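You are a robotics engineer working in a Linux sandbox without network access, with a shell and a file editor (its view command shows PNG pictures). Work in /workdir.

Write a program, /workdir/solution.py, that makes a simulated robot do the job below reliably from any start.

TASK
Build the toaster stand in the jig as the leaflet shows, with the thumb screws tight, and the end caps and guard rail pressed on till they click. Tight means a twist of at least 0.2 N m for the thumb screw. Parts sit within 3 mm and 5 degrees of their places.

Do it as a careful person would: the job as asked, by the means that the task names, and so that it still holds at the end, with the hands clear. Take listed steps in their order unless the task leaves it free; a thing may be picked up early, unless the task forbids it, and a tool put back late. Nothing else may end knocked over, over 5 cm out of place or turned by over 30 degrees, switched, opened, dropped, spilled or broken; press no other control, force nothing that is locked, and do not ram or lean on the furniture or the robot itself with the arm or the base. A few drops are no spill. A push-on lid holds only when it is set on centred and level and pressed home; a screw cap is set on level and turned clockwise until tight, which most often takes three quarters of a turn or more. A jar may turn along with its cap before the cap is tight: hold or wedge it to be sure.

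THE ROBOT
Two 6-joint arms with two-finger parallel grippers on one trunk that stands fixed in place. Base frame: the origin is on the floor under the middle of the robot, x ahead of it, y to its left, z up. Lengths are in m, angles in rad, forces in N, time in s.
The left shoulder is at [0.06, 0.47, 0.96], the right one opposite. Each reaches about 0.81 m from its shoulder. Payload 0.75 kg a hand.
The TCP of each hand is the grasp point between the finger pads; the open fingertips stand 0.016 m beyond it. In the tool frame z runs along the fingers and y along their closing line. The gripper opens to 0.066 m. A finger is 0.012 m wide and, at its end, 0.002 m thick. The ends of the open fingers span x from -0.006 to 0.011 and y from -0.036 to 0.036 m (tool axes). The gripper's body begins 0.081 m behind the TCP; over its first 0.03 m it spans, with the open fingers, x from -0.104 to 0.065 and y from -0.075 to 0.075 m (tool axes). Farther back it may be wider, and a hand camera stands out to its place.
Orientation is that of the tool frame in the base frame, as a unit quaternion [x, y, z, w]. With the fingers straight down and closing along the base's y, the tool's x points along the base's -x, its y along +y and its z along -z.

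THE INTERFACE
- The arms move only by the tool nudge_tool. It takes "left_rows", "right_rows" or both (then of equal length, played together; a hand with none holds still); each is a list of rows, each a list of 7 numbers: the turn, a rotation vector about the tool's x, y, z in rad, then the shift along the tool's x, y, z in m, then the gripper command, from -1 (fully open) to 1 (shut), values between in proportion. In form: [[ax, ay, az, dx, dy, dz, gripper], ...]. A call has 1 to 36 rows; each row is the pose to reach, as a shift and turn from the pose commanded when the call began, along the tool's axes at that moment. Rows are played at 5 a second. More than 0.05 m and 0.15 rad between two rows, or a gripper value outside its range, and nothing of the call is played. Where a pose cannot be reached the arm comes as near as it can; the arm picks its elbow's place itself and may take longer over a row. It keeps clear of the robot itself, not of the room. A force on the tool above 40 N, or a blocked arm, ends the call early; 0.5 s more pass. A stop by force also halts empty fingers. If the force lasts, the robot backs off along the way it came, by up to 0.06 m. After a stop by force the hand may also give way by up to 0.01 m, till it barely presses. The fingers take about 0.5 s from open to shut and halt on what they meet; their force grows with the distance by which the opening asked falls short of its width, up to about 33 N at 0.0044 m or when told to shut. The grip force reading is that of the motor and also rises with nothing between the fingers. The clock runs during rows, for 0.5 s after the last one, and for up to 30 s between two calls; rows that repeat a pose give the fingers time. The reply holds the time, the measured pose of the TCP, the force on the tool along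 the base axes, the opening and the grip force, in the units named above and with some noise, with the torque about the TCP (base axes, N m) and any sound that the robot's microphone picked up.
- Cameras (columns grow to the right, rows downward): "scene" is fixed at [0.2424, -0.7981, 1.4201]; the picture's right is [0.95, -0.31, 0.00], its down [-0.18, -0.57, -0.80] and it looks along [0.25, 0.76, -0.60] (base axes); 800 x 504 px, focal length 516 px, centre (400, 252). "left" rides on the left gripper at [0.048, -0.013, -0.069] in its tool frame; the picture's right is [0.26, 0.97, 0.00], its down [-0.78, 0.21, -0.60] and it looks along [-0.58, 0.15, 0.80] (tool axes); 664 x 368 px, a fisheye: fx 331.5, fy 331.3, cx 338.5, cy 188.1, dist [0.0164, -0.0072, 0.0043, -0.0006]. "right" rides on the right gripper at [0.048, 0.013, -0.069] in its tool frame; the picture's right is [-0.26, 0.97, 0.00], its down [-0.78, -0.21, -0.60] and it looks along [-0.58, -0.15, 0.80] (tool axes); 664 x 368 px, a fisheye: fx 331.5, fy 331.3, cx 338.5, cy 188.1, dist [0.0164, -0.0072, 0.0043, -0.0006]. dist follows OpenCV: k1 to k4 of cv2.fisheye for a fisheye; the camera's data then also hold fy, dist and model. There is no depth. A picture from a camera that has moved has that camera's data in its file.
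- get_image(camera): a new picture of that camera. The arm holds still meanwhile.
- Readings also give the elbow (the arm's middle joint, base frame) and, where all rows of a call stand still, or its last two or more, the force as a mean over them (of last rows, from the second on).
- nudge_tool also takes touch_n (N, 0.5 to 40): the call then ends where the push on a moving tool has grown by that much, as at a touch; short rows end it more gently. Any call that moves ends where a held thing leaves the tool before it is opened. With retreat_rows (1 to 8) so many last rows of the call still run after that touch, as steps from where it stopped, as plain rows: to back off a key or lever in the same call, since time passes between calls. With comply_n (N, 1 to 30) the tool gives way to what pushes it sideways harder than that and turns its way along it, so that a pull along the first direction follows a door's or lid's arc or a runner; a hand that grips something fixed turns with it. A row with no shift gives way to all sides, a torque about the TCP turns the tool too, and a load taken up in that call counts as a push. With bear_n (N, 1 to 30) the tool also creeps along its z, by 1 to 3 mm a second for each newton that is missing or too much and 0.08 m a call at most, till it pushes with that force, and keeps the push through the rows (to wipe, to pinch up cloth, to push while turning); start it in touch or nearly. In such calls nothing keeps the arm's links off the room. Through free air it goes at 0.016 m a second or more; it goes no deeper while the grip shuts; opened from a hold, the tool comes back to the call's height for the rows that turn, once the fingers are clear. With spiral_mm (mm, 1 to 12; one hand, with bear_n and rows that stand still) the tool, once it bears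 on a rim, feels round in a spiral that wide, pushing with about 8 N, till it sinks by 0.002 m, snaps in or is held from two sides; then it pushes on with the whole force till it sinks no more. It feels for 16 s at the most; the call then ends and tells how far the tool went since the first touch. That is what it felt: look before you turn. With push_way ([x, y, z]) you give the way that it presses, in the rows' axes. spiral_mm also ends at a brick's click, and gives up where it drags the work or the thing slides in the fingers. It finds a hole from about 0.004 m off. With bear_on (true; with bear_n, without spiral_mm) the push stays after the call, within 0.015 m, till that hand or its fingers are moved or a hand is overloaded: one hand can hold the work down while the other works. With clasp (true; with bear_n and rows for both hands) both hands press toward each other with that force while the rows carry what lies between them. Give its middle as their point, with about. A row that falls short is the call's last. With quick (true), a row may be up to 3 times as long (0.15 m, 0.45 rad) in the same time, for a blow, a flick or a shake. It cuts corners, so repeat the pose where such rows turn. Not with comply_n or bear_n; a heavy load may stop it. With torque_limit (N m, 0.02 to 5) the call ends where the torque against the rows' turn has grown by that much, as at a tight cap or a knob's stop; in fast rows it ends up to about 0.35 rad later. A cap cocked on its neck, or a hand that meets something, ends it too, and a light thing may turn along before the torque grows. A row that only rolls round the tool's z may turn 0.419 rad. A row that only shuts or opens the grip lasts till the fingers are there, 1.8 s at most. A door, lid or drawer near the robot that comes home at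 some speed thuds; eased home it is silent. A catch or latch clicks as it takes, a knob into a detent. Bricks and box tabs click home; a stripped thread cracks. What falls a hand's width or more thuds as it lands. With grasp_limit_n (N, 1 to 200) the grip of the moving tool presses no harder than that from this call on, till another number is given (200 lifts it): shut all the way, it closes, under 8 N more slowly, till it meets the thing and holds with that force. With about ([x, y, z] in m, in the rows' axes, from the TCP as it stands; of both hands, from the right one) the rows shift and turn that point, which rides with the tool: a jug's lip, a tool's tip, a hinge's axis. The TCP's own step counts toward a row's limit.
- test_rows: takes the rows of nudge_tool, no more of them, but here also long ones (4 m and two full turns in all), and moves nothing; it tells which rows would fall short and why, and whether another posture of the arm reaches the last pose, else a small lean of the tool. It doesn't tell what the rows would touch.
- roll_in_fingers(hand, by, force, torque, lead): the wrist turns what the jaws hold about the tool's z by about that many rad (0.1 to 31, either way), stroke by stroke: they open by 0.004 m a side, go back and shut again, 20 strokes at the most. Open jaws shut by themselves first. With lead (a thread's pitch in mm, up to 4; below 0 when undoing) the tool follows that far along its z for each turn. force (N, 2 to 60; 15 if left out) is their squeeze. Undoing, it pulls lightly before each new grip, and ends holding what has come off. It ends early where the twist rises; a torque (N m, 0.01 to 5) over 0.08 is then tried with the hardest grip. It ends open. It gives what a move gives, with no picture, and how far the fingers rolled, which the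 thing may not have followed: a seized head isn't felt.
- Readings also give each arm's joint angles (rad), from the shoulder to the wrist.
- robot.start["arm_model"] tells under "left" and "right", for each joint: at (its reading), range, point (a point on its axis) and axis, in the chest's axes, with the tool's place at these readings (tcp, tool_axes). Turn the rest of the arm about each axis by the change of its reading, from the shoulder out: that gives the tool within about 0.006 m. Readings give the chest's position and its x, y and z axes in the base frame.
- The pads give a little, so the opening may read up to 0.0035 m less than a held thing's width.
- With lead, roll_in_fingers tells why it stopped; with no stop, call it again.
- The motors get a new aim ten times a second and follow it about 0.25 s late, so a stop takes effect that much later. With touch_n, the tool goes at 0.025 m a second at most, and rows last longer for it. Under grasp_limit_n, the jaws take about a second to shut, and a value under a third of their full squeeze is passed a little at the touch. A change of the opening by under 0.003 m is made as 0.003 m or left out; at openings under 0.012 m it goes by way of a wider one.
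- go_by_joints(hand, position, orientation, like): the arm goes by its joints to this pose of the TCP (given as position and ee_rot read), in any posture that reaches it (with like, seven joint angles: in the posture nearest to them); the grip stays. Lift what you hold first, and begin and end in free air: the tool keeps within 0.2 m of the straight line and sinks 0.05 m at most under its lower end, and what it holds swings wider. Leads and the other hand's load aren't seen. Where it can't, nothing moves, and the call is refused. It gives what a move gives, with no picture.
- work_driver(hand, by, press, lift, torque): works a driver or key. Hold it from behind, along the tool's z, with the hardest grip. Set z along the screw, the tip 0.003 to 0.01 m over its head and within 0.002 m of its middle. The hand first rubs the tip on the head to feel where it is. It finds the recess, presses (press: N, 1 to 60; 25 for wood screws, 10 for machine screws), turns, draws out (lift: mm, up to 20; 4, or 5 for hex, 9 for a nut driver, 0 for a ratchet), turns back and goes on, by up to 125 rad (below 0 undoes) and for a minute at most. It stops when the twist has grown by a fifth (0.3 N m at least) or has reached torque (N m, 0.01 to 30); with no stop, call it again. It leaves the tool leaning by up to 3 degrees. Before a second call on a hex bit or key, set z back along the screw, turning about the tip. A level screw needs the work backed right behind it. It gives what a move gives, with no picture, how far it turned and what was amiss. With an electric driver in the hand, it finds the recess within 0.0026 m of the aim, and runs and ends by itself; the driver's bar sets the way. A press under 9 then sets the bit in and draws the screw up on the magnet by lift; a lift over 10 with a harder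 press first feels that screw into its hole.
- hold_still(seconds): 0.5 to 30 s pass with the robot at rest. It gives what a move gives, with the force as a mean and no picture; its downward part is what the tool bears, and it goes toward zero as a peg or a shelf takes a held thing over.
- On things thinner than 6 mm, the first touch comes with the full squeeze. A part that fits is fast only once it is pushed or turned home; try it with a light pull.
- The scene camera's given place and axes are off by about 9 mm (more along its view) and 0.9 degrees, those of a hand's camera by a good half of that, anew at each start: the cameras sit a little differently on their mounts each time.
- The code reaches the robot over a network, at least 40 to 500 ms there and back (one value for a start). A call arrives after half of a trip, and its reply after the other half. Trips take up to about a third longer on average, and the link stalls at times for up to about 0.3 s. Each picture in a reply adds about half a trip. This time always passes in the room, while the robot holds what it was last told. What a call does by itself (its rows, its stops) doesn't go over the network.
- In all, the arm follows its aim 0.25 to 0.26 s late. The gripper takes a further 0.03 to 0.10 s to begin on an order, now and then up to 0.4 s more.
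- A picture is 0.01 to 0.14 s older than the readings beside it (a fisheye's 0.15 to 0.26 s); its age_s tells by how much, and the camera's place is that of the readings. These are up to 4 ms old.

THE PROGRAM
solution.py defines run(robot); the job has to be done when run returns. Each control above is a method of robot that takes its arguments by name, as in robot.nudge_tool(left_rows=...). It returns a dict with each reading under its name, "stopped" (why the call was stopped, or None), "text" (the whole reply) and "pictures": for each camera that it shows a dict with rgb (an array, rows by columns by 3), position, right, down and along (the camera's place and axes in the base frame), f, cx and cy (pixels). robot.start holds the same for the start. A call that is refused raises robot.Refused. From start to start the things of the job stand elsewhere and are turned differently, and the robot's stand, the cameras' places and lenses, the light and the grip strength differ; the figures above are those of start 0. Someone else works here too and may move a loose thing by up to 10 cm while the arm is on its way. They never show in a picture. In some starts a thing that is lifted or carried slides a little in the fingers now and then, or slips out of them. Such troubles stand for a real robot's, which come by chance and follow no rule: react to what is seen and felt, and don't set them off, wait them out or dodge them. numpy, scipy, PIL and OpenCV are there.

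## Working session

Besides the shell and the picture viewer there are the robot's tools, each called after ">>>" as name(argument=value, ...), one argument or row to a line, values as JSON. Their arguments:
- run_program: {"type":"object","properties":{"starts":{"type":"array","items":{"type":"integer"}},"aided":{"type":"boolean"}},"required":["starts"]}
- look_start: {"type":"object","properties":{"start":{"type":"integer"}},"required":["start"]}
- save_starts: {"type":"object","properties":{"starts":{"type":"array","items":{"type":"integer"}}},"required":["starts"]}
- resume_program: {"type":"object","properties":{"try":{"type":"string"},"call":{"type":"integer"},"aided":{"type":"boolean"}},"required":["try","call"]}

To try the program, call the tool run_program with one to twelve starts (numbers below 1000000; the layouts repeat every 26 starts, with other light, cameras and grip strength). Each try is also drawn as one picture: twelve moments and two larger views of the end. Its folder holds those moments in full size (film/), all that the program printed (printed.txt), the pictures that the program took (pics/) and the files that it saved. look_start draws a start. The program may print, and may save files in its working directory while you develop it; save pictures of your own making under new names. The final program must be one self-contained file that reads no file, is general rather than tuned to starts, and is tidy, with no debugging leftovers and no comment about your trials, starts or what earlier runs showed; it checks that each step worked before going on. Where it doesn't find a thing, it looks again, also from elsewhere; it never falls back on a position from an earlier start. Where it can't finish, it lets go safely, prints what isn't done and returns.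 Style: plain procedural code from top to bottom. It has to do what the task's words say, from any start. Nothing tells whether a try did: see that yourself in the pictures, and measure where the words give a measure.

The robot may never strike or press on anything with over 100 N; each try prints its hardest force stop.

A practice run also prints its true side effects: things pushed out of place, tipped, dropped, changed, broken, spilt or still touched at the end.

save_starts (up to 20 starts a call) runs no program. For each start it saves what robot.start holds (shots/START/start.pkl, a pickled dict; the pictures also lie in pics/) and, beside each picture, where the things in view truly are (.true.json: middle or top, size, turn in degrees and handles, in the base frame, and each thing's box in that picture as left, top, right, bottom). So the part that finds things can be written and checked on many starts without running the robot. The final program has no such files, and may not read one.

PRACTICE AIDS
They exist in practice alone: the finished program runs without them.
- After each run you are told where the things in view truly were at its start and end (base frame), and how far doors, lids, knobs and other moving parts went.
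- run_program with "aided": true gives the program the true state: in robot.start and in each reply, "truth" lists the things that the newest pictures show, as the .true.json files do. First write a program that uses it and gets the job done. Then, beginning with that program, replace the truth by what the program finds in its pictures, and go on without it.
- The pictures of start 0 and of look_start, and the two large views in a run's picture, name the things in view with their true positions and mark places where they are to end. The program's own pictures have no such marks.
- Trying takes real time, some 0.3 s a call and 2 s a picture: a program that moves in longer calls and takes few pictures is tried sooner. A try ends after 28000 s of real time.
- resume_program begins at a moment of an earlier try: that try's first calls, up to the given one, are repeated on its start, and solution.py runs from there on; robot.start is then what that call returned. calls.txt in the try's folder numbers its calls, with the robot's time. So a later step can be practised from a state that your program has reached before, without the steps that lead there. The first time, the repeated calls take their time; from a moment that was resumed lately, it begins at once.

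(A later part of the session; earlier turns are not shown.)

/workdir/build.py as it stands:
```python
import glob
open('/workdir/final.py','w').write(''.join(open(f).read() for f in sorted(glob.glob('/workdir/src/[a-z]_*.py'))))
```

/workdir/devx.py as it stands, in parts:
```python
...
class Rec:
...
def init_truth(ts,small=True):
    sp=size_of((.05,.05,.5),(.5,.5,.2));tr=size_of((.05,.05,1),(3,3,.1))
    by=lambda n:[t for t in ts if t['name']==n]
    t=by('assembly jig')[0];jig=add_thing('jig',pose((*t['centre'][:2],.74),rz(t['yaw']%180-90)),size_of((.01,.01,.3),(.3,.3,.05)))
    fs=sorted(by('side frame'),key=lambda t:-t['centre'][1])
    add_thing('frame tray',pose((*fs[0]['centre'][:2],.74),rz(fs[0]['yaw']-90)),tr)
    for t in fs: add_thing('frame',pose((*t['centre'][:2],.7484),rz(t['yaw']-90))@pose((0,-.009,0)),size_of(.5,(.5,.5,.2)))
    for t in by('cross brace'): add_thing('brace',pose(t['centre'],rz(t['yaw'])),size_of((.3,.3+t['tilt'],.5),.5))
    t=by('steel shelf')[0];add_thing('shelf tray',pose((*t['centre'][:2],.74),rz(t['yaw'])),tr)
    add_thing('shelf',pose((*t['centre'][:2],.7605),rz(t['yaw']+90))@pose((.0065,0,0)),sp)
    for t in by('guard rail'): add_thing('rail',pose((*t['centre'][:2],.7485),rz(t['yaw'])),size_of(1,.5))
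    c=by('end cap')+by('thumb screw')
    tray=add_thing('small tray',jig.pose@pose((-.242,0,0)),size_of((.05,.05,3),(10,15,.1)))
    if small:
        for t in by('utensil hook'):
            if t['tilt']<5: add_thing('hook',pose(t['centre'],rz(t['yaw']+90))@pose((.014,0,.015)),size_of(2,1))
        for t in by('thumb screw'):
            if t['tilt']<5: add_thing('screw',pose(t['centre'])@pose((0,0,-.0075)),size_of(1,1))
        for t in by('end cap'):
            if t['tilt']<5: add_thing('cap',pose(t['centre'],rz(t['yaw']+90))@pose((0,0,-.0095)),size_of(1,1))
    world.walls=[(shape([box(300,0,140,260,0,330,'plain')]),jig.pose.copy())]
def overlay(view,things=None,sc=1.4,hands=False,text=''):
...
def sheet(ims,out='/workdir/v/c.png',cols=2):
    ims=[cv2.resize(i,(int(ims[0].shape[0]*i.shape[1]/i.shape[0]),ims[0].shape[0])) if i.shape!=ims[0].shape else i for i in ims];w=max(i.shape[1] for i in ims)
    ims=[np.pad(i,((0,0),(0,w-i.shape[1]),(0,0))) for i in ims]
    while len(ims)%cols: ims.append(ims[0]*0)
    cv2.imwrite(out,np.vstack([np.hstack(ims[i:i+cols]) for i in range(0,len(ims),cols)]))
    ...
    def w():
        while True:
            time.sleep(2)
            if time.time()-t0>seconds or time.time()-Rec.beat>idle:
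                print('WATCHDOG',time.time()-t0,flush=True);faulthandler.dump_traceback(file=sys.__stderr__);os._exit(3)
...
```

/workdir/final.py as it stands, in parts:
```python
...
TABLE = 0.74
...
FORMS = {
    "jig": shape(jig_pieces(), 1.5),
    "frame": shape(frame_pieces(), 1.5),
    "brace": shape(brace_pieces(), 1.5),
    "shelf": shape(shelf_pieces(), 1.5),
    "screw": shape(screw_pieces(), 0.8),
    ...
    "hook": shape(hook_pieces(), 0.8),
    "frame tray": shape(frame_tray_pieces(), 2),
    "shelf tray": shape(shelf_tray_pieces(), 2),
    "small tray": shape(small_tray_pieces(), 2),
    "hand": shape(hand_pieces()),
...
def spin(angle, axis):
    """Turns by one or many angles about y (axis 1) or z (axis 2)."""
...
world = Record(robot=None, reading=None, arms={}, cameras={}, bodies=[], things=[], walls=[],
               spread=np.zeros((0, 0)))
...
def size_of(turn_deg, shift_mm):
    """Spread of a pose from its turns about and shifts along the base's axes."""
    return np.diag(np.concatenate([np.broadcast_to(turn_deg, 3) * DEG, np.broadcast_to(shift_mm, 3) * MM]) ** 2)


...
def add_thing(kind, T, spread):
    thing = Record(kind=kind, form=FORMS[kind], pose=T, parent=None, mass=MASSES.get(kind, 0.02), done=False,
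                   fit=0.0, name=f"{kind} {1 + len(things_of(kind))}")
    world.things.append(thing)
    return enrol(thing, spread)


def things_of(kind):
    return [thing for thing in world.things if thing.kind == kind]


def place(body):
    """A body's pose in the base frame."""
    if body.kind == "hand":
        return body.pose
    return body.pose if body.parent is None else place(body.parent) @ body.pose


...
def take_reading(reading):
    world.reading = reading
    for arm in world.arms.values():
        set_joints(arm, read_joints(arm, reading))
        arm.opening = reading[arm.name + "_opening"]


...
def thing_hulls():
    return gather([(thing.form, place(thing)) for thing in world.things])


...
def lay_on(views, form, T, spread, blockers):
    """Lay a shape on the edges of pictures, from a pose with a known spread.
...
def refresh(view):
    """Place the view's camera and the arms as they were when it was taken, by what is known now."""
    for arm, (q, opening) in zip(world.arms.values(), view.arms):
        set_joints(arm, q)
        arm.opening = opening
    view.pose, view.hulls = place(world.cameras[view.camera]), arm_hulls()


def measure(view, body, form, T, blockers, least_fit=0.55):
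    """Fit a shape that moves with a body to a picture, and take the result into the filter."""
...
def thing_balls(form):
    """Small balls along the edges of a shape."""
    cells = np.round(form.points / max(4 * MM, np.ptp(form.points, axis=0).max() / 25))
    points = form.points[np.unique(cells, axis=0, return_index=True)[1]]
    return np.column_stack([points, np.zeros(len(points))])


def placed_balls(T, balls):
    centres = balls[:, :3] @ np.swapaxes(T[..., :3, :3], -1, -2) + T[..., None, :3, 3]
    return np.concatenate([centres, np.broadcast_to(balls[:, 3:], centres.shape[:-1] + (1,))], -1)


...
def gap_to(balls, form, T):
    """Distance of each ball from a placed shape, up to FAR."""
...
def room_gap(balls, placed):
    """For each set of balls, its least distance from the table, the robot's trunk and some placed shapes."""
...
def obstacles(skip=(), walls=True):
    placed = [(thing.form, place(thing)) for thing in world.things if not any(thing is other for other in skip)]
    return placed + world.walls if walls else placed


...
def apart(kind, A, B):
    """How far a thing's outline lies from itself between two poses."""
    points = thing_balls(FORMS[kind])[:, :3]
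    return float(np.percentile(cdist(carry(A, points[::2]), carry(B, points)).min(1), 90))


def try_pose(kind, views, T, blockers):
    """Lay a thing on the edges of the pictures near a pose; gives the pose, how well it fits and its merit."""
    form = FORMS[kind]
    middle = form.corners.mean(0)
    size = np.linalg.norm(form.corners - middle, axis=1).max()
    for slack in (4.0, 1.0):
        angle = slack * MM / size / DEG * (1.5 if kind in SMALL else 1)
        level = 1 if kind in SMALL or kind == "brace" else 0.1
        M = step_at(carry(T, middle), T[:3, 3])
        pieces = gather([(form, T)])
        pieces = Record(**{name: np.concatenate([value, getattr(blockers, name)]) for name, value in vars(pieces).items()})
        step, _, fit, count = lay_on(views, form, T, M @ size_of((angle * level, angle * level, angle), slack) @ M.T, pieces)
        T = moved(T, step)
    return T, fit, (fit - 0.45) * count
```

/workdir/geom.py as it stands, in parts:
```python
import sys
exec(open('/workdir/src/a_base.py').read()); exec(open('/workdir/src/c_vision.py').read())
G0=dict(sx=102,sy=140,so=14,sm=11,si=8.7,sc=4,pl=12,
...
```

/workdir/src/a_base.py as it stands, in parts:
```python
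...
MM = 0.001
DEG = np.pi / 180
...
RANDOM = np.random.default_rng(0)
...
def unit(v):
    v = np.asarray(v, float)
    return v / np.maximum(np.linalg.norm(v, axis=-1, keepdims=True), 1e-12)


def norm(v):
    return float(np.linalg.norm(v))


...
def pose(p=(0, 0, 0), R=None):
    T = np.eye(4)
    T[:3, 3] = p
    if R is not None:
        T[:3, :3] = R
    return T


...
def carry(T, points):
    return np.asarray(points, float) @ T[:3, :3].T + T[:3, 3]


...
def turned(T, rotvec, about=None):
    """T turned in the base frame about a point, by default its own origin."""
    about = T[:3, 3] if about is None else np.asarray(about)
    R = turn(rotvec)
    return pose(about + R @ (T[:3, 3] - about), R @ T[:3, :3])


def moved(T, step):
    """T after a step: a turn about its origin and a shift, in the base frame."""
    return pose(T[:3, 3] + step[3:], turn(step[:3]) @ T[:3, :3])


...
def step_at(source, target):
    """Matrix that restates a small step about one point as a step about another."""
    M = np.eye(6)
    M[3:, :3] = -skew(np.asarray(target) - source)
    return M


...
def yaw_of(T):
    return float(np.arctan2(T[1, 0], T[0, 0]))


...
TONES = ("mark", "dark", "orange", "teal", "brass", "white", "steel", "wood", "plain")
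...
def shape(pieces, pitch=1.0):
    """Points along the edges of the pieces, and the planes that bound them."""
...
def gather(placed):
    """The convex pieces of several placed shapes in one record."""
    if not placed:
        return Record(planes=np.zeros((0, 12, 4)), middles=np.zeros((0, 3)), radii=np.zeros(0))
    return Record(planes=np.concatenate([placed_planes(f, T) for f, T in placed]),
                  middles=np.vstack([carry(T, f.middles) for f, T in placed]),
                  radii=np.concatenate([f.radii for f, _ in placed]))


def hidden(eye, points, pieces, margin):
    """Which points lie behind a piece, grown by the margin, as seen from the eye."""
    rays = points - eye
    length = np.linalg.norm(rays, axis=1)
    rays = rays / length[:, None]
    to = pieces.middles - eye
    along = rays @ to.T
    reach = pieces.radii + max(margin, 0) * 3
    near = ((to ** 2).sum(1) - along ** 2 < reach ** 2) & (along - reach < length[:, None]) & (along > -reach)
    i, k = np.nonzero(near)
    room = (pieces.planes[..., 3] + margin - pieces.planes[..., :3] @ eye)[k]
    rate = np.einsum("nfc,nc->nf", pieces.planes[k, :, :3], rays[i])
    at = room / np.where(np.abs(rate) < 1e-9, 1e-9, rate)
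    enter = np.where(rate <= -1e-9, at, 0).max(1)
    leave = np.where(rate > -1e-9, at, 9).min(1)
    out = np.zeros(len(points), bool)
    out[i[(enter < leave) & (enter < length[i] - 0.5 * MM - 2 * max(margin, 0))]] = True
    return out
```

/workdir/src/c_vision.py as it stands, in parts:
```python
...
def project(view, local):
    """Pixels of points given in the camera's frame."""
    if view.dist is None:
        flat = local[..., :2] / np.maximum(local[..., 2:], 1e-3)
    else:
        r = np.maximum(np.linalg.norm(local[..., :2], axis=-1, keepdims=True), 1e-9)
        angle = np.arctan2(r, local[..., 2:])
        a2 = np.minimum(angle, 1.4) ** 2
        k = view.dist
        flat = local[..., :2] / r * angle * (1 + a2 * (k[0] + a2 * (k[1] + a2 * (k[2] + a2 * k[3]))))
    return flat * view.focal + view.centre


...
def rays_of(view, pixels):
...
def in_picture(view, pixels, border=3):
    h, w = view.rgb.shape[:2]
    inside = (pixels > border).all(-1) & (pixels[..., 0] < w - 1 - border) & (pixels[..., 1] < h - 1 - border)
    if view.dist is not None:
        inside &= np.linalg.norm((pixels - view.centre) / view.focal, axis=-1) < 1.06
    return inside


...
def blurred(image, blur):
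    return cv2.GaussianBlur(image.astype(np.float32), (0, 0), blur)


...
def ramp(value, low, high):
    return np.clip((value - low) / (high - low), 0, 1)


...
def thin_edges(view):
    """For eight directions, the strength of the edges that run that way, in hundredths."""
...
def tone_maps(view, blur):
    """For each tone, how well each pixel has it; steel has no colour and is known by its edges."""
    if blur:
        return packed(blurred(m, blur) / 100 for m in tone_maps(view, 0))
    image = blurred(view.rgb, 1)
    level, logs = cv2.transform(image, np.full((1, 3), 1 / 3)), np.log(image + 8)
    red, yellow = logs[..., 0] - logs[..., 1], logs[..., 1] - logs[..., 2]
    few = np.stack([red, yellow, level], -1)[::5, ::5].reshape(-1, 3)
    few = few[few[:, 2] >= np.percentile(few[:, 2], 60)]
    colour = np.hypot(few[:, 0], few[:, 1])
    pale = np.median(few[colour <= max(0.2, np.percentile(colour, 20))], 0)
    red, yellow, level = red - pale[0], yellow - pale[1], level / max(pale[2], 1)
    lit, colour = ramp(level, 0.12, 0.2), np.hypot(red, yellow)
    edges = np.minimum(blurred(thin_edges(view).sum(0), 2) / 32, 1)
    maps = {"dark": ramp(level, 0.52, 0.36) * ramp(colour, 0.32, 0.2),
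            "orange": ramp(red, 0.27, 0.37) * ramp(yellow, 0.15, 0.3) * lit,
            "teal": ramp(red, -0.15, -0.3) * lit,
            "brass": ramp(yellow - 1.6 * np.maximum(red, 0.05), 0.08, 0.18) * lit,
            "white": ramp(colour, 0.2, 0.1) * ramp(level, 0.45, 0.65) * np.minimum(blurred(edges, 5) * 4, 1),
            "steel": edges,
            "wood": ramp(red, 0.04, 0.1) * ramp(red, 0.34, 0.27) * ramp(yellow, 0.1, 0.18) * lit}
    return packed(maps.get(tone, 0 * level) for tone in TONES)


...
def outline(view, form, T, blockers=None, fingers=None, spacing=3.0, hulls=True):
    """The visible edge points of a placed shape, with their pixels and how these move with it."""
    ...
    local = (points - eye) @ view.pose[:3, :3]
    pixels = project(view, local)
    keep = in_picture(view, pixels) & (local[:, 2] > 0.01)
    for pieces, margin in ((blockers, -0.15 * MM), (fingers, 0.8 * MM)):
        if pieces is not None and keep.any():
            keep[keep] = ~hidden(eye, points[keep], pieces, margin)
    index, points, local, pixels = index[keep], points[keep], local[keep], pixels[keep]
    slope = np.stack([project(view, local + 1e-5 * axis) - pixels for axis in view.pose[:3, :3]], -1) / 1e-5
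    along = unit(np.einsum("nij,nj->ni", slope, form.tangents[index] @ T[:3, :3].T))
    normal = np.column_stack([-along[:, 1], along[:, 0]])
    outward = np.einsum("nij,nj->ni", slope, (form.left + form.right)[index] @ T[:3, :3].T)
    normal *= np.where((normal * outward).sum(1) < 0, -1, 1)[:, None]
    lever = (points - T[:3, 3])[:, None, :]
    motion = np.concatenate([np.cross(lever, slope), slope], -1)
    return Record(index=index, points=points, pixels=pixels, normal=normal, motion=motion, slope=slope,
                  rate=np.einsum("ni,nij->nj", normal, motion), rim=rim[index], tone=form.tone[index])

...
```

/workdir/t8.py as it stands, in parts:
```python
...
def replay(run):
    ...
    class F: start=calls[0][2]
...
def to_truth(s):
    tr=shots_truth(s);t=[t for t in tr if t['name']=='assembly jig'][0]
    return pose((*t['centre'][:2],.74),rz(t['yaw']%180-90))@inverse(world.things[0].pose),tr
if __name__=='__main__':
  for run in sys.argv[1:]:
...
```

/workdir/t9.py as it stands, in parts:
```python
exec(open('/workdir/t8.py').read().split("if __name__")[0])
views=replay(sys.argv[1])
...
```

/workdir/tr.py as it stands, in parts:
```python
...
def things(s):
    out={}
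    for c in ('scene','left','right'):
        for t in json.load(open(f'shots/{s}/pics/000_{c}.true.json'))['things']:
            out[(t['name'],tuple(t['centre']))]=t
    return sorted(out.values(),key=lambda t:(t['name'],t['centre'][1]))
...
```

View /workdir/v/c.png

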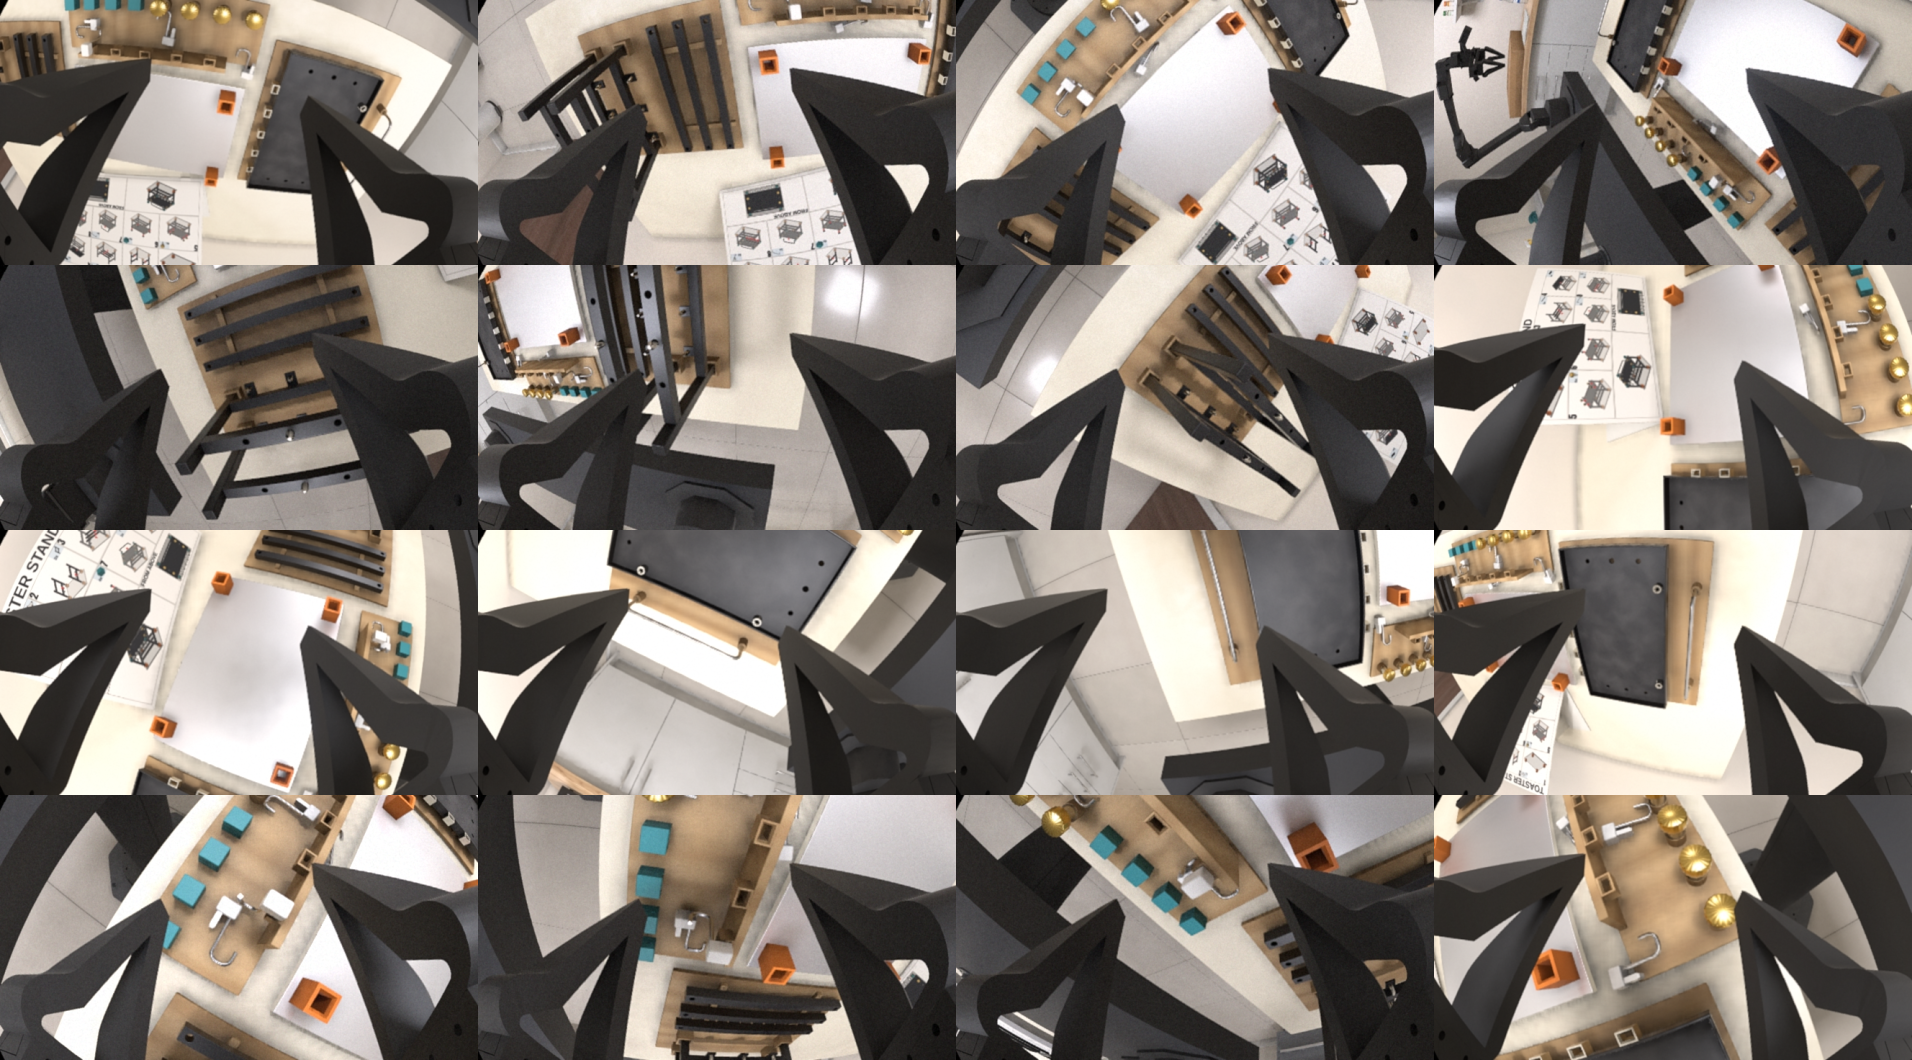

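```bash
cd /workdir && python - <<'E'
import re
p='src/a_base.py';s=open(p).read()
old=s[s.index('def hidden('):]
new='''def crossings(eye, rays, length, pieces, margin):
    """How far each ray goes before it enters a piece, grown by the margin; its length if it enters none."""
    to = pieces.middles - eye
    along = rays @ to.T
    reach = pieces.radii + max(margin, 0) * 3
    near = ((to ** 2).sum(1) - along ** 2 < reach ** 2) & (along - reach < length[:, None]) & (along > -reach)
    i, k = np.nonzero(near)
    room = (pieces.planes[..., 3] + margin - pieces.planes[..., :3] @ eye)[k]
    rate = np.einsum("nfc,nc->nf", pieces.planes[k, :, :3], rays[i])
    at = room / np.where(np.abs(rate) < 1e-9, 1e-9, rate)
    enter = np.where(rate <= -1e-9, at, 0).max(1)
    leave = np.where(rate > -1e-9, at, 9).min(1)
    out = length.copy()
    np.minimum.at(out, i[enter < leave], enter[enter < leave])
    return out


def hidden(eye, points, pieces, margin):
    """Which points lie behind a piece, grown by the margin, as seen from the eye."""
    length = np.linalg.norm(points - eye, axis=1)
    return crossings(eye, unit(points - eye), length, pieces, margin) < length - 0.5 * MM - 2 * max(margin, 0)
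'''
s=s.replace(old,new)
s=s.replace('''        return Record(planes=np.zeros((0, 12, 4)), middles=np.zeros((0, 3)), radii=np.zeros(0))''','''        return Record(planes=np.zeros((0, 12, 4)), middles=np.zeros((0, 3)), radii=np.zeros(0))''')
open(p,'w').write(s)
p='src/c_vision.py';s=open(p).read()
s=s.replace('''        r = np.maximum(np.linalg.norm(local[..., :2], axis=-1, keepdims=True), 1e-9)
        angle = np.arctan2(r, local[..., 2:])
        a2 = np.minimum(angle, 1.4) ** 2
        k = view.dist
        flat = local[..., :2] / r * angle * (1 + a2 * (k[0] + a2 * (k[1] + a2 * (k[2] + a2 * k[3]))))
    return flat * view.focal + view.centre''','''        r = np.sqrt(local[..., :1] ** 2 + local[..., 1:2] ** 2) + 1e-9
        angle = np.arctan2(r, local[..., 2:])
        a2 = np.minimum(angle, 1.4) ** 2
        k = view.dist.tolist()
        flat = local[..., :2] * (angle / r * (1 + a2 * (k[0] + a2 * (k[1] + a2 * (k[2] + a2 * k[3])))))
    return flat * view.focal.astype(flat.dtype) + view.centre.astype(flat.dtype)''')
open(p,'w').write(s)
E
cat > src/i_find.py <<'E'


# ---------------------------------------------------------------- finding things

CUES = {"frame": ("dark",), "shelf": ("dark",), "brace": ("dark",), "rail": ("steel",), "cap": ("teal",),
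        "screw": ("brass", "steel"), "hook": ("white", "steel"), "frame tray": ("wood",), "shelf tray": ("wood",),
        "small tray": ("wood",)}
COUNTS = {"frame": 2, "shelf": 1, "brace": 3, "rail": 1, "frame tray": 1, "shelf tray": 1, "small tray": 1, "cap": 4,
          "screw": 4, "hook": 5}
SMALL = ("cap", "screw", "hook")


def depths_of(view):
    """For every fourth pixel, how far the camera sees before a known thing is in the way; 0 on the arms."""
    height, width = view.rgb.shape[:2]
    grid = np.stack(np.meshgrid(np.arange(1.5, width, 4), np.arange(1.5, height, 4)), -1)
    eye, known, depths = view.pose[:3, 3], gather(obstacles([arm.held for arm in world.arms.values()], False)), []
    for pixels in np.array_split(grid.reshape(-1, 2), 12):
        rays, far = rays_of(view, pixels), np.full(len(pixels), 2.0)
        clear = in_picture(view, pixels, 0) & (crossings(eye, rays, far, view.hulls, 1.5 * MM) == 2)
        depths.append(clear * crossings(eye, rays, far, known, 0))
    return cv2.erode(np.concatenate(depths).reshape(grid.shape[:2]).astype(np.float32), np.ones((2, 2)))


def strange_edges(view):
    """How near each pixel is to an edge that no known thing accounts for."""
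    edges, pieces = thin_edges(view).max(0).astype(np.float32) / 100, thing_hulls()
    for thing in world.things:
        line = outline(view, thing.form, place(thing), pieces, spacing=1)
        for pixel, normal in zip(line.pixels[::2], line.normal[::2]):
            along = 3 * np.array([-normal[1], normal[0]])
            cv2.line(edges, np.round(pixel - along).astype(int), np.round(pixel + along).astype(int), 0, 5)
    return blurred(cv2.dilate(edges, np.ones((3, 3))), 1.2)


def field_of(views, tones, low, high, pitch):
    """In a box of cells, how surely each holds something of a tone: all views that have it in sight should agree."""
    axes = [np.arange(a, b + pitch, pitch, dtype=np.float32) for a, b in zip(low, high)]
    layer = np.stack(np.meshgrid(axes[0], axes[1], np.float32(0), indexing="ij"), -1)[:, :, 0]
    count = np.zeros((len(axes[2]), *layer.shape[:2]), np.float32)
    doubt = np.zeros((len(tones), *count.shape), np.float32)
    for view in views:
        refresh(view)
        depths = depths_of(view)
        images = [strange_edges(view) if tone == "steel" else tone_maps(view, 0)[TONES.index(tone)] * np.float32(0.01)
                  for tone in tones]
        eye, R = view.pose[:3, 3].astype(np.float32), view.pose[:3, :3].astype(np.float32)
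        for k, z in enumerate(axes[2]):
            local = (layer - eye) @ R + z * R[2]
            pixels, distance = project(view, local), np.sqrt(np.einsum("ijk,ijk->ij", local, local))
            seen = distance < cv2.remap(depths, (pixels - 1.5) / 4, None, cv2.INTER_NEAREST) + MM
            weight = (seen & (local[..., 2] > 0.03)) * np.minimum(1, 120 * pitch / distance)
            count[k] += weight
            for total, image in zip(doubt, images):
                total[k] += weight * (1 - cv2.remap(image, pixels, None, cv2.INTER_LINEAR))
    take_reading(world.reading)
    values = np.exp(-2.5 * (doubt + 0.3) / (count + 0.3))
    return Record(low=np.array(low, np.float32), pitch=pitch, values=dict(zip(tones, values)))


def cells_of(field, points):
    depth, length, width = next(iter(field.values.values())).shape
    x, y, z = (np.clip((points[..., k] - field.low[k]) / field.pitch + 0.5, 0, size - 1).astype(np.int32)
               for k, size in enumerate((length, width, depth)))
    return (z * length + x) * width + y


def scattered(points, count):
    """Some of the points, as far from each other as can be."""
    chosen, gaps = [], np.linalg.norm(points - points.mean(0), axis=1)
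    for _ in range(count):
        chosen.append(points[gaps.argmax()])
        gaps = np.minimum(gaps if len(chosen) > 1 else 9, np.linalg.norm(points - chosen[-1], axis=1))
    return np.array(chosen, np.float32)


def probes_of(kind, tone):
    """Points just inside the pieces of a tone, and points just outside the shape."""
    form = FORMS[kind]
    own = (form.tone == TONES.index(tone)) & ((form.left[:, 2] + form.right[:, 2] > -0.5) | (kind in SMALL))
    points, outward = form.points[own], unit(form.left + form.right)[own]
    if tone == "wood":
        outward = unit(outward * (1, 1, 0))
    inner = points - outward * {"steel": 1, "dark": 6, "wood": 8}.get(tone, 4) * MM
    outer = points + outward * (7 if kind in SMALL else 12) * MM
    outer = outer[gap_to(np.pad(outer, ((0, 0), (0, 1))), form, np.eye(4)) > 5 * MM]
    return scattered(inner, 40 // len(CUES[kind])), scattered(outer, 40 // len(CUES[kind]))


def proposals(kind, field, count):
    """Poses at which a field suggests the thing, the best first."""
    probes = {tone: probes_of(kind, tone) for tone in CUES[kind]}
    anchors = probes[CUES[kind][0]][0]
    heat = field.values[CUES[kind][0]]
    around = cv2.blur(heat.reshape(-1, heat.shape[2]), (int(0.05 / field.pitch),) * 2).reshape(heat.shape)
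    heat = (np.maximum(heat - 0.8 * around, 0) ** 2).astype(float).ravel() + 1e-12
    seeds = 100000
    z, x, y = np.unravel_index(RANDOM.choice(len(heat), seeds, p=heat / heat.sum()), around.shape)
    R = spin(RANDOM.uniform(-np.pi, np.pi, seeds), 2)
    free = RANDOM.random(seeds) < {"hook": 0.9, "screw": 0.8, "cap": 0.2}.get(kind, 0.0)
    R[free] = Rotation.random(free.sum(), rng=RANDOM).as_matrix()
    p = field.low + field.pitch * np.column_stack([x, y, z])
    p -= np.einsum("nij,nj->ni", R, anchors[RANDOM.integers(len(anchors), size=seeds)])
    middle = FORMS[kind].points.mean(0)
    size = np.linalg.norm(FORMS[kind].points - middle, axis=1).max()
    tilt = 1.0 if kind in SMALL else 0.25 if kind == "brace" else 0.0
    for scale in np.append(np.geomspace(3, 0.4, 12) * field.pitch, 0):
        if "tray" in kind:
            p[:, 2] = TABLE
        score = np.zeros(len(p))
        for part in np.array_split(np.arange(len(p)), len(p) // 5000 + 1):
            turns, shifts = np.swapaxes(R[part], 1, 2).astype(np.float32), p[part, None].astype(np.float32)
            for tone, (inner, outer) in probes.items():
                values = field.values[tone].ravel()
                inner, outer = inner @ turns + shifts, outer @ turns + shifts
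                score[part] += values[cells_of(field, inner)].mean(1) - values[cells_of(field, outer)].mean(1)
                score[part] -= 30 * np.maximum(TABLE - inner[..., 2].min(1), 0)
        centres, order = p + R @ middle, np.argsort(-score)[:20000]
        cells = np.column_stack([centres / 0.02, R[:, :, 0] * 1.2 * (kind != "screw"), R[:, :, 2] * 1.2])
        best = order[np.sort(np.unique(np.round(cells[order]), axis=0, return_index=True)[1])][:100 + 80 * count]
        R, p, centres, score = R[best], p[best], centres[best], score[best]
        if scale:
            noise = RANDOM.normal(size=(16 * len(best), 6)) * scale * RANDOM.uniform(0.2, 1, (16 * len(best), 1))
            noise[:len(best)] = 0
            R = Rotation.from_rotvec(noise[:, :3] * (tilt, tilt, 1) / size).as_matrix() @ np.tile(R, (16, 1, 1))
            p = np.tile(centres, (16, 1)) + noise[:, 3:] * (1, 1, 0.6) - R @ middle
    return [(pose(*both), value / len(probes)) for both, value in zip(zip(p, R), score)]


def apart(kind, A, B):
    """How far a thing's outline lies from itself between two poses."""
    points = thing_balls(FORMS[kind])[:, :3]
    return float(np.percentile(cdist(carry(A, points[::2]), carry(B, points)).min(1), 90))


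def try_pose(kind, views, T, blockers):
    """Lay a thing on the edges of the pictures near a pose; gives the pose, how well it fits and its merit."""
    form = FORMS[kind]
    middle = form.corners.mean(0)
    size = np.linalg.norm(form.corners - middle, axis=1).max()
    for slack in (4.0, 1.0):
        angle = slack * MM / size / DEG * (1.5 if kind in SMALL else 1)
        level = 1 if kind in SMALL or kind == "brace" else 0.1
        M = step_at(carry(T, middle), T[:3, 3])
        pieces = gather([(form, T)])
        pieces = Record(**{name: np.concatenate([value, getattr(blockers, name)]) for name, value in vars(pieces).items()})
        step, _, fit, count = lay_on(views, form, T, M @ size_of((angle * level, angle * level, angle), slack) @ M.T, pieces)
        T = moved(T, step)
    return T, fit, (fit - 0.45) * count
E
python build.py; cat > t10.py <<'E'
exec(open('/workdir/t8.py').read().split("if __name__")[0])
for run in sys.argv[1:]:
    t=time.time();views=replay(run);G,tr=to_truth(int(run.split('start')[1]));print(run,'%.1fs'%(time.time()-t))
    wide=views[1:14];J=world.things[0].pose[:3,3]
    t=time.time();F=field_of(wide,('dark','wood'),(.22,J[1]-.62,.742),(J[0]+.17,J[1]+.62,.96),.005);print('field %.1fs'%(time.time()-t))
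    d=F.values['dark'];w=F.values['wood']
    sheet([cv2.resize(np.dstack([(m*255).astype(np.uint8)]*3)[::-1,::-1],None,fx=3,fy=3) for m in (d[1],d[4],d[6],d[12],d[34],d[40],w[1],w[8])],cols=2)
    for kind in ('frame','shelf','brace','frame tray','shelf tray','small tray'):
        t=time.time();P=proposals(kind,F,COUNTS[kind]);t1=time.time()-t
        seen=[]
        for T,v in P:
            if len(seen)>COUNTS[kind]+1: break
            if any(apart(kind,T,U)<.012 for U in seen): continue
            seen.append(T)
            print(' ',kind,'%.2f'%v,(G@T)[:3,3]*1000,'%.0f'%(yaw_of(G@T)/DEG),'%.1fs'%(t1))
    print(resource.getrusage(0).ru_maxrss/1e3,'MB')
E
python t10.py 011_start9
```

```text
011_start9 3.8s
field 2.0s
  frame 0.41 [ 490.3 -485.   739.5] -1 0.5s
  frame 0.34 [ 481.5 -419.2  740.8] -0 0.5s
  frame 0.34 [ 490.5 -484.7  756.1] 179 0.5s
  frame 0.32 [ 485.4 -485.   846.1] 175 0.5s
  shelf 0.37 [505.  273.7 760.1] 89 0.4s
  shelf 0.37 [500.4 272.4 763.7] -90 0.4s
  shelf 0.30 [892.   64.1 808.3] 91 0.4s
  brace 0.67 [863.2 -27.3 818.6] -180 0.5s
  brace 0.63 [829.4 -27.1 820.2] -180 0.5s
  brace 0.58 [ 488.4 -310.2  765.4] 180 0.5s
  brace 0.53 [787.7 -25.4 819.2] -180 0.5s
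  brace 0.51 [ 493.2 -356.   762.8] 179 0.5s
  frame tray 0.26 [ 489.2 -344.6  740.1] 178 0.4s
  frame tray 0.22 [ 492.  -377.8  740.1] -0 0.4s
  frame tray 0.21 [ 502.  -333.5  740.1] 91 0.4s
  shelf tray 0.27 [496.9 326.8 739.9] -179 0.3s
  shelf tray 0.26 [279.8 -39.3 740. ] 91 0.3s
  shelf tray 0.25 [283.  -47.9 740. ] 92 0.3s
  small tray 0.42 [298.5 -43.4 740. ] -0 0.4s
  small tray 0.34 [301.2 -91.4 740. ] 0 0.4s
  small tray 0.31 [295.8 -33.8 740. ] 2 0.4s
282.596 MB
```

View /workdir/v/c.png

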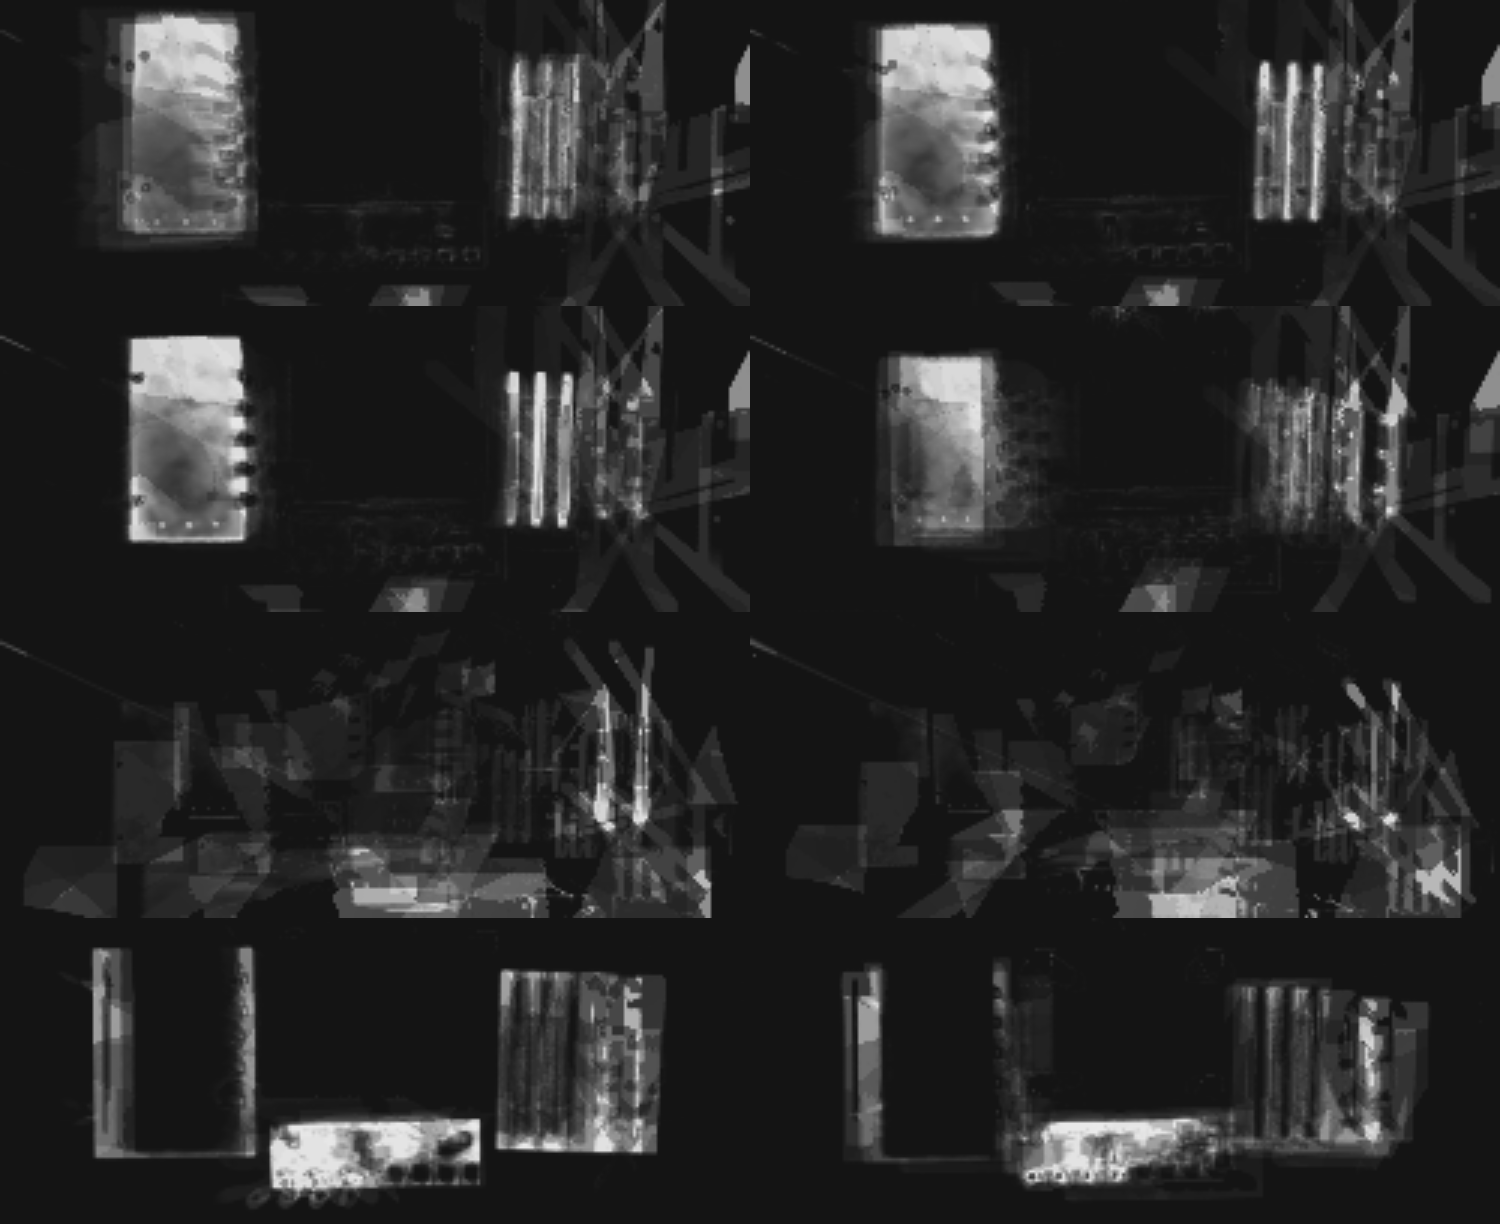

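```bash
cd /workdir && python - <<'E'
p='src/c_vision.py';s=open(p).read()
s=s.replace('ramp(level, 0.52, 0.36)','ramp(level, 0.62, 0.42)')
open(p,'w').write(s)
p='src/i_find.py';s=open(p).read()
s=s.replace('''    values = np.exp(-2.5 * (doubt + 0.3) / (count + 0.3))
''','''    values = np.exp(-2.5 * (doubt + 0.3) / (count + 0.3))
    values[:, :, [0, -1]] = values[:, :, :, [0, -1]] = values[:, -1] = 0
''')
s=s.replace('''def proposals(kind, field, count):
    """Poses at which a field suggests the thing, the best first."""''','''def proposals(kind, field, count):
    """Poses at which a field suggests the thing at rest near the field's floor, the best first."""''')
s=s.replace('''        if "tray" in kind:
            p[:, 2] = TABLE
''','''        lowest = (R[:, 2] @ corners.T).min(1) + p[:, 2]
        p[:, 2] += np.clip(lowest, TABLE, max(field.low[2] - 2 * MM, TABLE) + RESTS.get(kind, 0)) - lowest
''')
s=s.replace('''                score[part] -= 30 * np.maximum(TABLE - inner[..., 2].min(1), 0)
''','')
s=s.replace('''    middle = FORMS[kind].points.mean(0)
''','''    middle, corners = FORMS[kind].points.mean(0), scattered(FORMS[kind].corners, 24)
''')
s=s.replace('''SMALL = ("cap"''','''RESTS = {"frame": 0.012, "shelf": 0.025, "brace": 0.03, "rail": 0.012, "cap": 0.04, "screw": 0.04, "hook": 0.04}
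SMALL = ("cap"''')
s=s[:s.index('def try_pose')]+'''def joined(*records):
    return Record(**{name: np.concatenate([getattr(record, name) for record in records]) for name in vars(records[0])})


def middle_of(form, T):
    return carry(T, (form.corners.min(0) + form.corners.max(0)) / 2)


def best_views(kind, views, T, count):
    """The views that show most of a thing at this pose."""
    pieces = joined(gather([(FORMS[kind], T)]), thing_hulls())
    shown = [len(outline(view, FORMS[kind], T, pieces, view.hulls, 8).index) for view in views]
    return [views[k] for k in np.argsort(shown)[::-1][:count] if shown[k] > 3]


def try_pose(kind, views, T, slacks=(4.0, 1.0)):
    """Lay a thing on the edges of the pictures near a pose; gives the pose, how well it fits and its merit."""
    form, blockers = FORMS[kind], thing_hulls()
    size = np.ptp(form.corners, axis=0).max() / 2
    for slack in slacks:
        angle = slack * MM / size / DEG * (1.5 if kind in SMALL else 1)
        level = 1 if kind in SMALL or kind == "brace" else 0.1
        M = step_at(middle_of(form, T), T[:3, 3])
        spread = size_of((angle * level, angle * level, angle), (slack, slack, 0.1 if "tray" in kind else slack))
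        step, _, fit, count = lay_on(views, form, T, M @ spread @ M.T, joined(gather([(form, T)]), blockers))
        T = moved(T, step)
    return Record(pose=T, fit=fit, merit=(fit - 0.4) * count)


def overlap(kind, T):
    """The share of a thing's outline that would lie inside other things."""
    balls = placed_balls(T, thing_balls(FORMS[kind]))
    return float((room_gap(balls[:, None], obstacles(walls=False)) < -2 * MM).mean())


def find(kind, views, field, count):
    """Poses of up to so many things of a kind that the field suggests and the pictures' edges bear out."""
    tried, found = [], []
    suggested = proposals(kind, field, count)
    for T, score in suggested:
        if score < max(0.08, 0.4 * suggested[0][1]) or len(tried) >= (4 if kind in SMALL else 1) * (count + 2):
            break
        if overlap(kind, T) > 0.3 or any(apart(kind, T, other) < (5 if kind in SMALL else 12) * MM for other in tried):
            continue
        tried.append(T)
        chosen = best_views(kind, views, T, 4)
        found.append(try_pose(kind, chosen, T))
        if kind in ("frame", "shelf") or "tray" in kind:
            about = found[-1].pose[:3, 3] if kind in ("frame", "shelf") else middle_of(FORMS[kind], found[-1].pose)
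            found.append(try_pose(kind, chosen, turned(found[-1].pose, np.pi * Z, about), (1.5, 1)))
        for each in found[-2:]:
            each.score = getattr(each, "score", score)
    return sorted(found, key=lambda each: -each.fit - each.score)


def take_in(kind, views, field):
    """Add the missing things of a kind to what is known, as far as they are found."""
    missing = COUNTS[kind] - len(things_of(kind))
    for each in find(kind, views, field, missing) if missing else []:
        near = [apart(kind, each.pose, place(other)) for other in things_of(kind)]
        good = len(things_of(kind)) < COUNTS[kind] and each.fit > 0.55 and overlap(kind, each.pose) < 0.15 and min(near, default=1) > 0.022
        if DEBUG: DEBUG(kind, each, good)
        if good:
            level = 3 if kind in SMALL else 1 if kind == "brace" else 0.3
            thing = add_thing(kind, each.pose, size_of((level, level, 3 if kind in SMALL else 1), 2))
            for view in best_views(kind, views, each.pose, 4):
                measure(view, thing, thing.form, place(thing), thing_hulls())
            take_reading(world.reading)
DEBUG = None
'''
open(p,'w').write(s)
E
python build.py; cat > t10.py <<'E'
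exec(open('/workdir/t8.py').read().split("if __name__")[0])
NM={'frame':'side frame','shelf':'steel shelf','brace':'cross brace','rail':'guard rail','cap':'end cap','screw':'thumb screw','hook':'utensil hook'}
def DEBUG(kind,e,good):
    c=middle_of(FORMS[kind],G@e.pose);d=[norm(c-t['centre'])*1000 for t in tr if t['name']==NM.get(kind)]
    if good or V: print('  ','*' if good else ' ',kind,c*1000,'yaw %.0f tilt %.0f fit %.2f score %.2f merit %.0f'%(yaw_of(G@e.pose)/DEG,np.arccos(e.pose[2,2])/DEG,e.fit,e.score,e.merit),'err %.1f'%min(d,default=-1))
V='-v' in sys.argv
for run in [a for a in sys.argv[1:] if a[0]!='-']:
    t=time.time();views=replay(run);G,tr=to_truth(int(run.split('start')[1]));print(run,'%.1fs'%(time.time()-t))
    wide=views[1:14];J=world.things[0].pose[:3,3];t=time.time()
    for kinds,top in ((('shelf','frame','brace'),.96),(('frame tray','shelf tray','small tray'),.81),(('rail',),.82)):
        F=field_of(wide,CUES[kinds[0]],(.22,J[1]-.62,.742),(J[0]+.17,J[1]+.62,top),.005)
        for k in kinds: take_in(k,wide,F)
        print('%.1fs'%(time.time()-t))
    for v in views: refresh(v)
    sheet([overlay(v,sc=1) for v in views[1:13]],cols=3)
    print(resource.getrusage(0).ru_maxrss/1e3,'MB')
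E
python t10.py 011_start9 -v
```

```text
011_start9 3.6s
   * shelf [501.2 269.1 770.6] yaw 91 tilt 0 fit 0.81 score 0.40 merit 679 err 0.6
     shelf [501.3 269.1 770.3] yaw 91 tilt 0 fit 0.82 score 0.39 merit 688 err 0.4
     shelf [501.2 269.1 770.6] yaw 91 tilt 0 fit 0.81 score 0.31 merit 679 err 0.7
     shelf [500.9 281.5 770.6] yaw -89 tilt 0 fit 0.70 score 0.40 merit 491 err 12.5
     shelf [501.  281.5 770.2] yaw -89 tilt 0 fit 0.71 score 0.39 merit 530 err 12.5
     shelf [500.9 281.5 770.6] yaw -89 tilt 0 fit 0.70 score 0.31 merit 495 err 12.5
   * frame [ 485.2 -474.9  851.7] yaw -2 tilt 0 fit 0.74 score 0.43 merit 608 err 2.2
     frame [ 485.  -493.4  851.8] yaw 178 tilt 0 fit 0.71 score 0.43 merit 543 err 20.5
   * frame [ 486.8 -409.9  851.2] yaw -1 tilt 0 fit 0.73 score 0.37 merit 574 err 1.0
     frame [ 486.7 -409.9  851.2] yaw -2 tilt 0 fit 0.74 score 0.32 merit 579 err 1.0
     frame [ 486.8 -409.9  851.2] yaw -1 tilt 0 fit 0.73 score 0.32 merit 575 err 1.0
     frame [ 486.3 -428.5  851.2] yaw 178 tilt 0 fit 0.69 score 0.37 merit 522 err 19.5
     frame [ 486.4 -428.5  851.2] yaw 178 tilt 0 fit 0.69 score 0.32 merit 520 err 19.5
     frame [ 486.3 -428.5  851.2] yaw 178 tilt 0 fit 0.68 score 0.32 merit 517 err 19.5
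   * brace [ 489.6 -310.8  764.2] yaw -2 tilt 1 fit 0.88 score 0.57 merit 259 err 0.9
   * brace [ 488.4 -355.1  764.1] yaw 178 tilt 4 fit 0.83 score 0.51 merit 220 err 1.2
     brace [ 530.5 -311.8  763.9] yaw -2 tilt 1 fit 0.76 score 0.43 merit 181 err 40.5
   * brace [464.5 359.2 767.3] yaw 1 tilt 1 fit 0.58 score 0.49 merit 59 err 625.8
     brace [535.5 360.2 768.2] yaw -179 tilt 1 fit 0.58 score 0.45 merit 58 err 627.7
7.7s
   * frame tray [ 487.7 -378.6  753.9] yaw -2 tilt 0 fit 0.83 score 0.40 merit 533 err -1.0
     frame tray [ 487.7 -377.9  753.9] yaw 178 tilt 0 fit 0.70 score 0.40 merit 363 err -1.0
     frame tray [475.4 296.7 754.1] yaw -179 tilt 0 fit 0.61 score 0.38 merit 172 err -1.0
     frame tray [475.6 296.9 754.1] yaw -179 tilt 0 fit 0.64 score 0.35 merit 204 err -1.0
     frame tray [475.4 296.6 754. ] yaw 1 tilt 0 fit 0.59 score 0.38 merit 174 err -1.0
     frame tray [475.6 297.  754.2] yaw 1 tilt 0 fit 0.62 score 0.35 merit 201 err -1.0
   * shelf tray [500.5 297.4 754.6] yaw -179 tilt 0 fit 0.86 score 0.51 merit 289 err -1.0
     shelf tray [500.5 297.4 754.9] yaw 1 tilt 0 fit 0.86 score 0.51 merit 298 err -1.0
     shelf tray [500.5 297.1 754.6] yaw 1 tilt 0 fit 0.88 score 0.38 merit 313 err -1.0
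     shelf tray [500.5 297.1 754.7] yaw -179 tilt 0 fit 0.87 score 0.38 merit 283 err -1.0
     shelf tray [481.4 297.  754.5] yaw -179 tilt 0 fit 0.64 score 0.37 merit 150 err -1.0
     shelf tray [484.2 296.9 754.6] yaw 1 tilt 0 fit 0.61 score 0.37 merit 124 err -1.0
   * small tray [332.3 -35.9 770. ] yaw 1 tilt 0 fit 0.75 score 0.41 merit 534 err -1.0
     small tray [332.3 -34.9 770.2] yaw -179 tilt 0 fit 0.58 score 0.41 merit 236 err -1.0
     small tray [331.3  13.  769.7] yaw 1 tilt 0 fit 0.66 score 0.33 merit 382 err -1.0
     small tray [334.2 -85.8 769.6] yaw 1 tilt 0 fit 0.64 score 0.34 merit 364 err -1.0
     small tray [331.6  13.7 769.7] yaw -179 tilt 0 fit 0.53 score 0.33 merit 181 err -1.0
     small tray [333.  -87.  769.8] yaw -178 tilt 0 fit 0.51 score 0.34 merit 148 err -1.0
12.6s
   * rail [498.8 410.5 779.7] yaw -179 tilt 0 fit 0.73 score 0.39 merit 132 err 2.0
     rail [496.1 410.3 780.5] yaw -180 tilt 0 fit 0.69 score 0.31 merit 119 err 3.4
     rail [472.5 410.6 778.9] yaw 0 tilt 0 fit 0.54 score 0.31 merit 59 err 26.6
16.0s
266.604 MB
```

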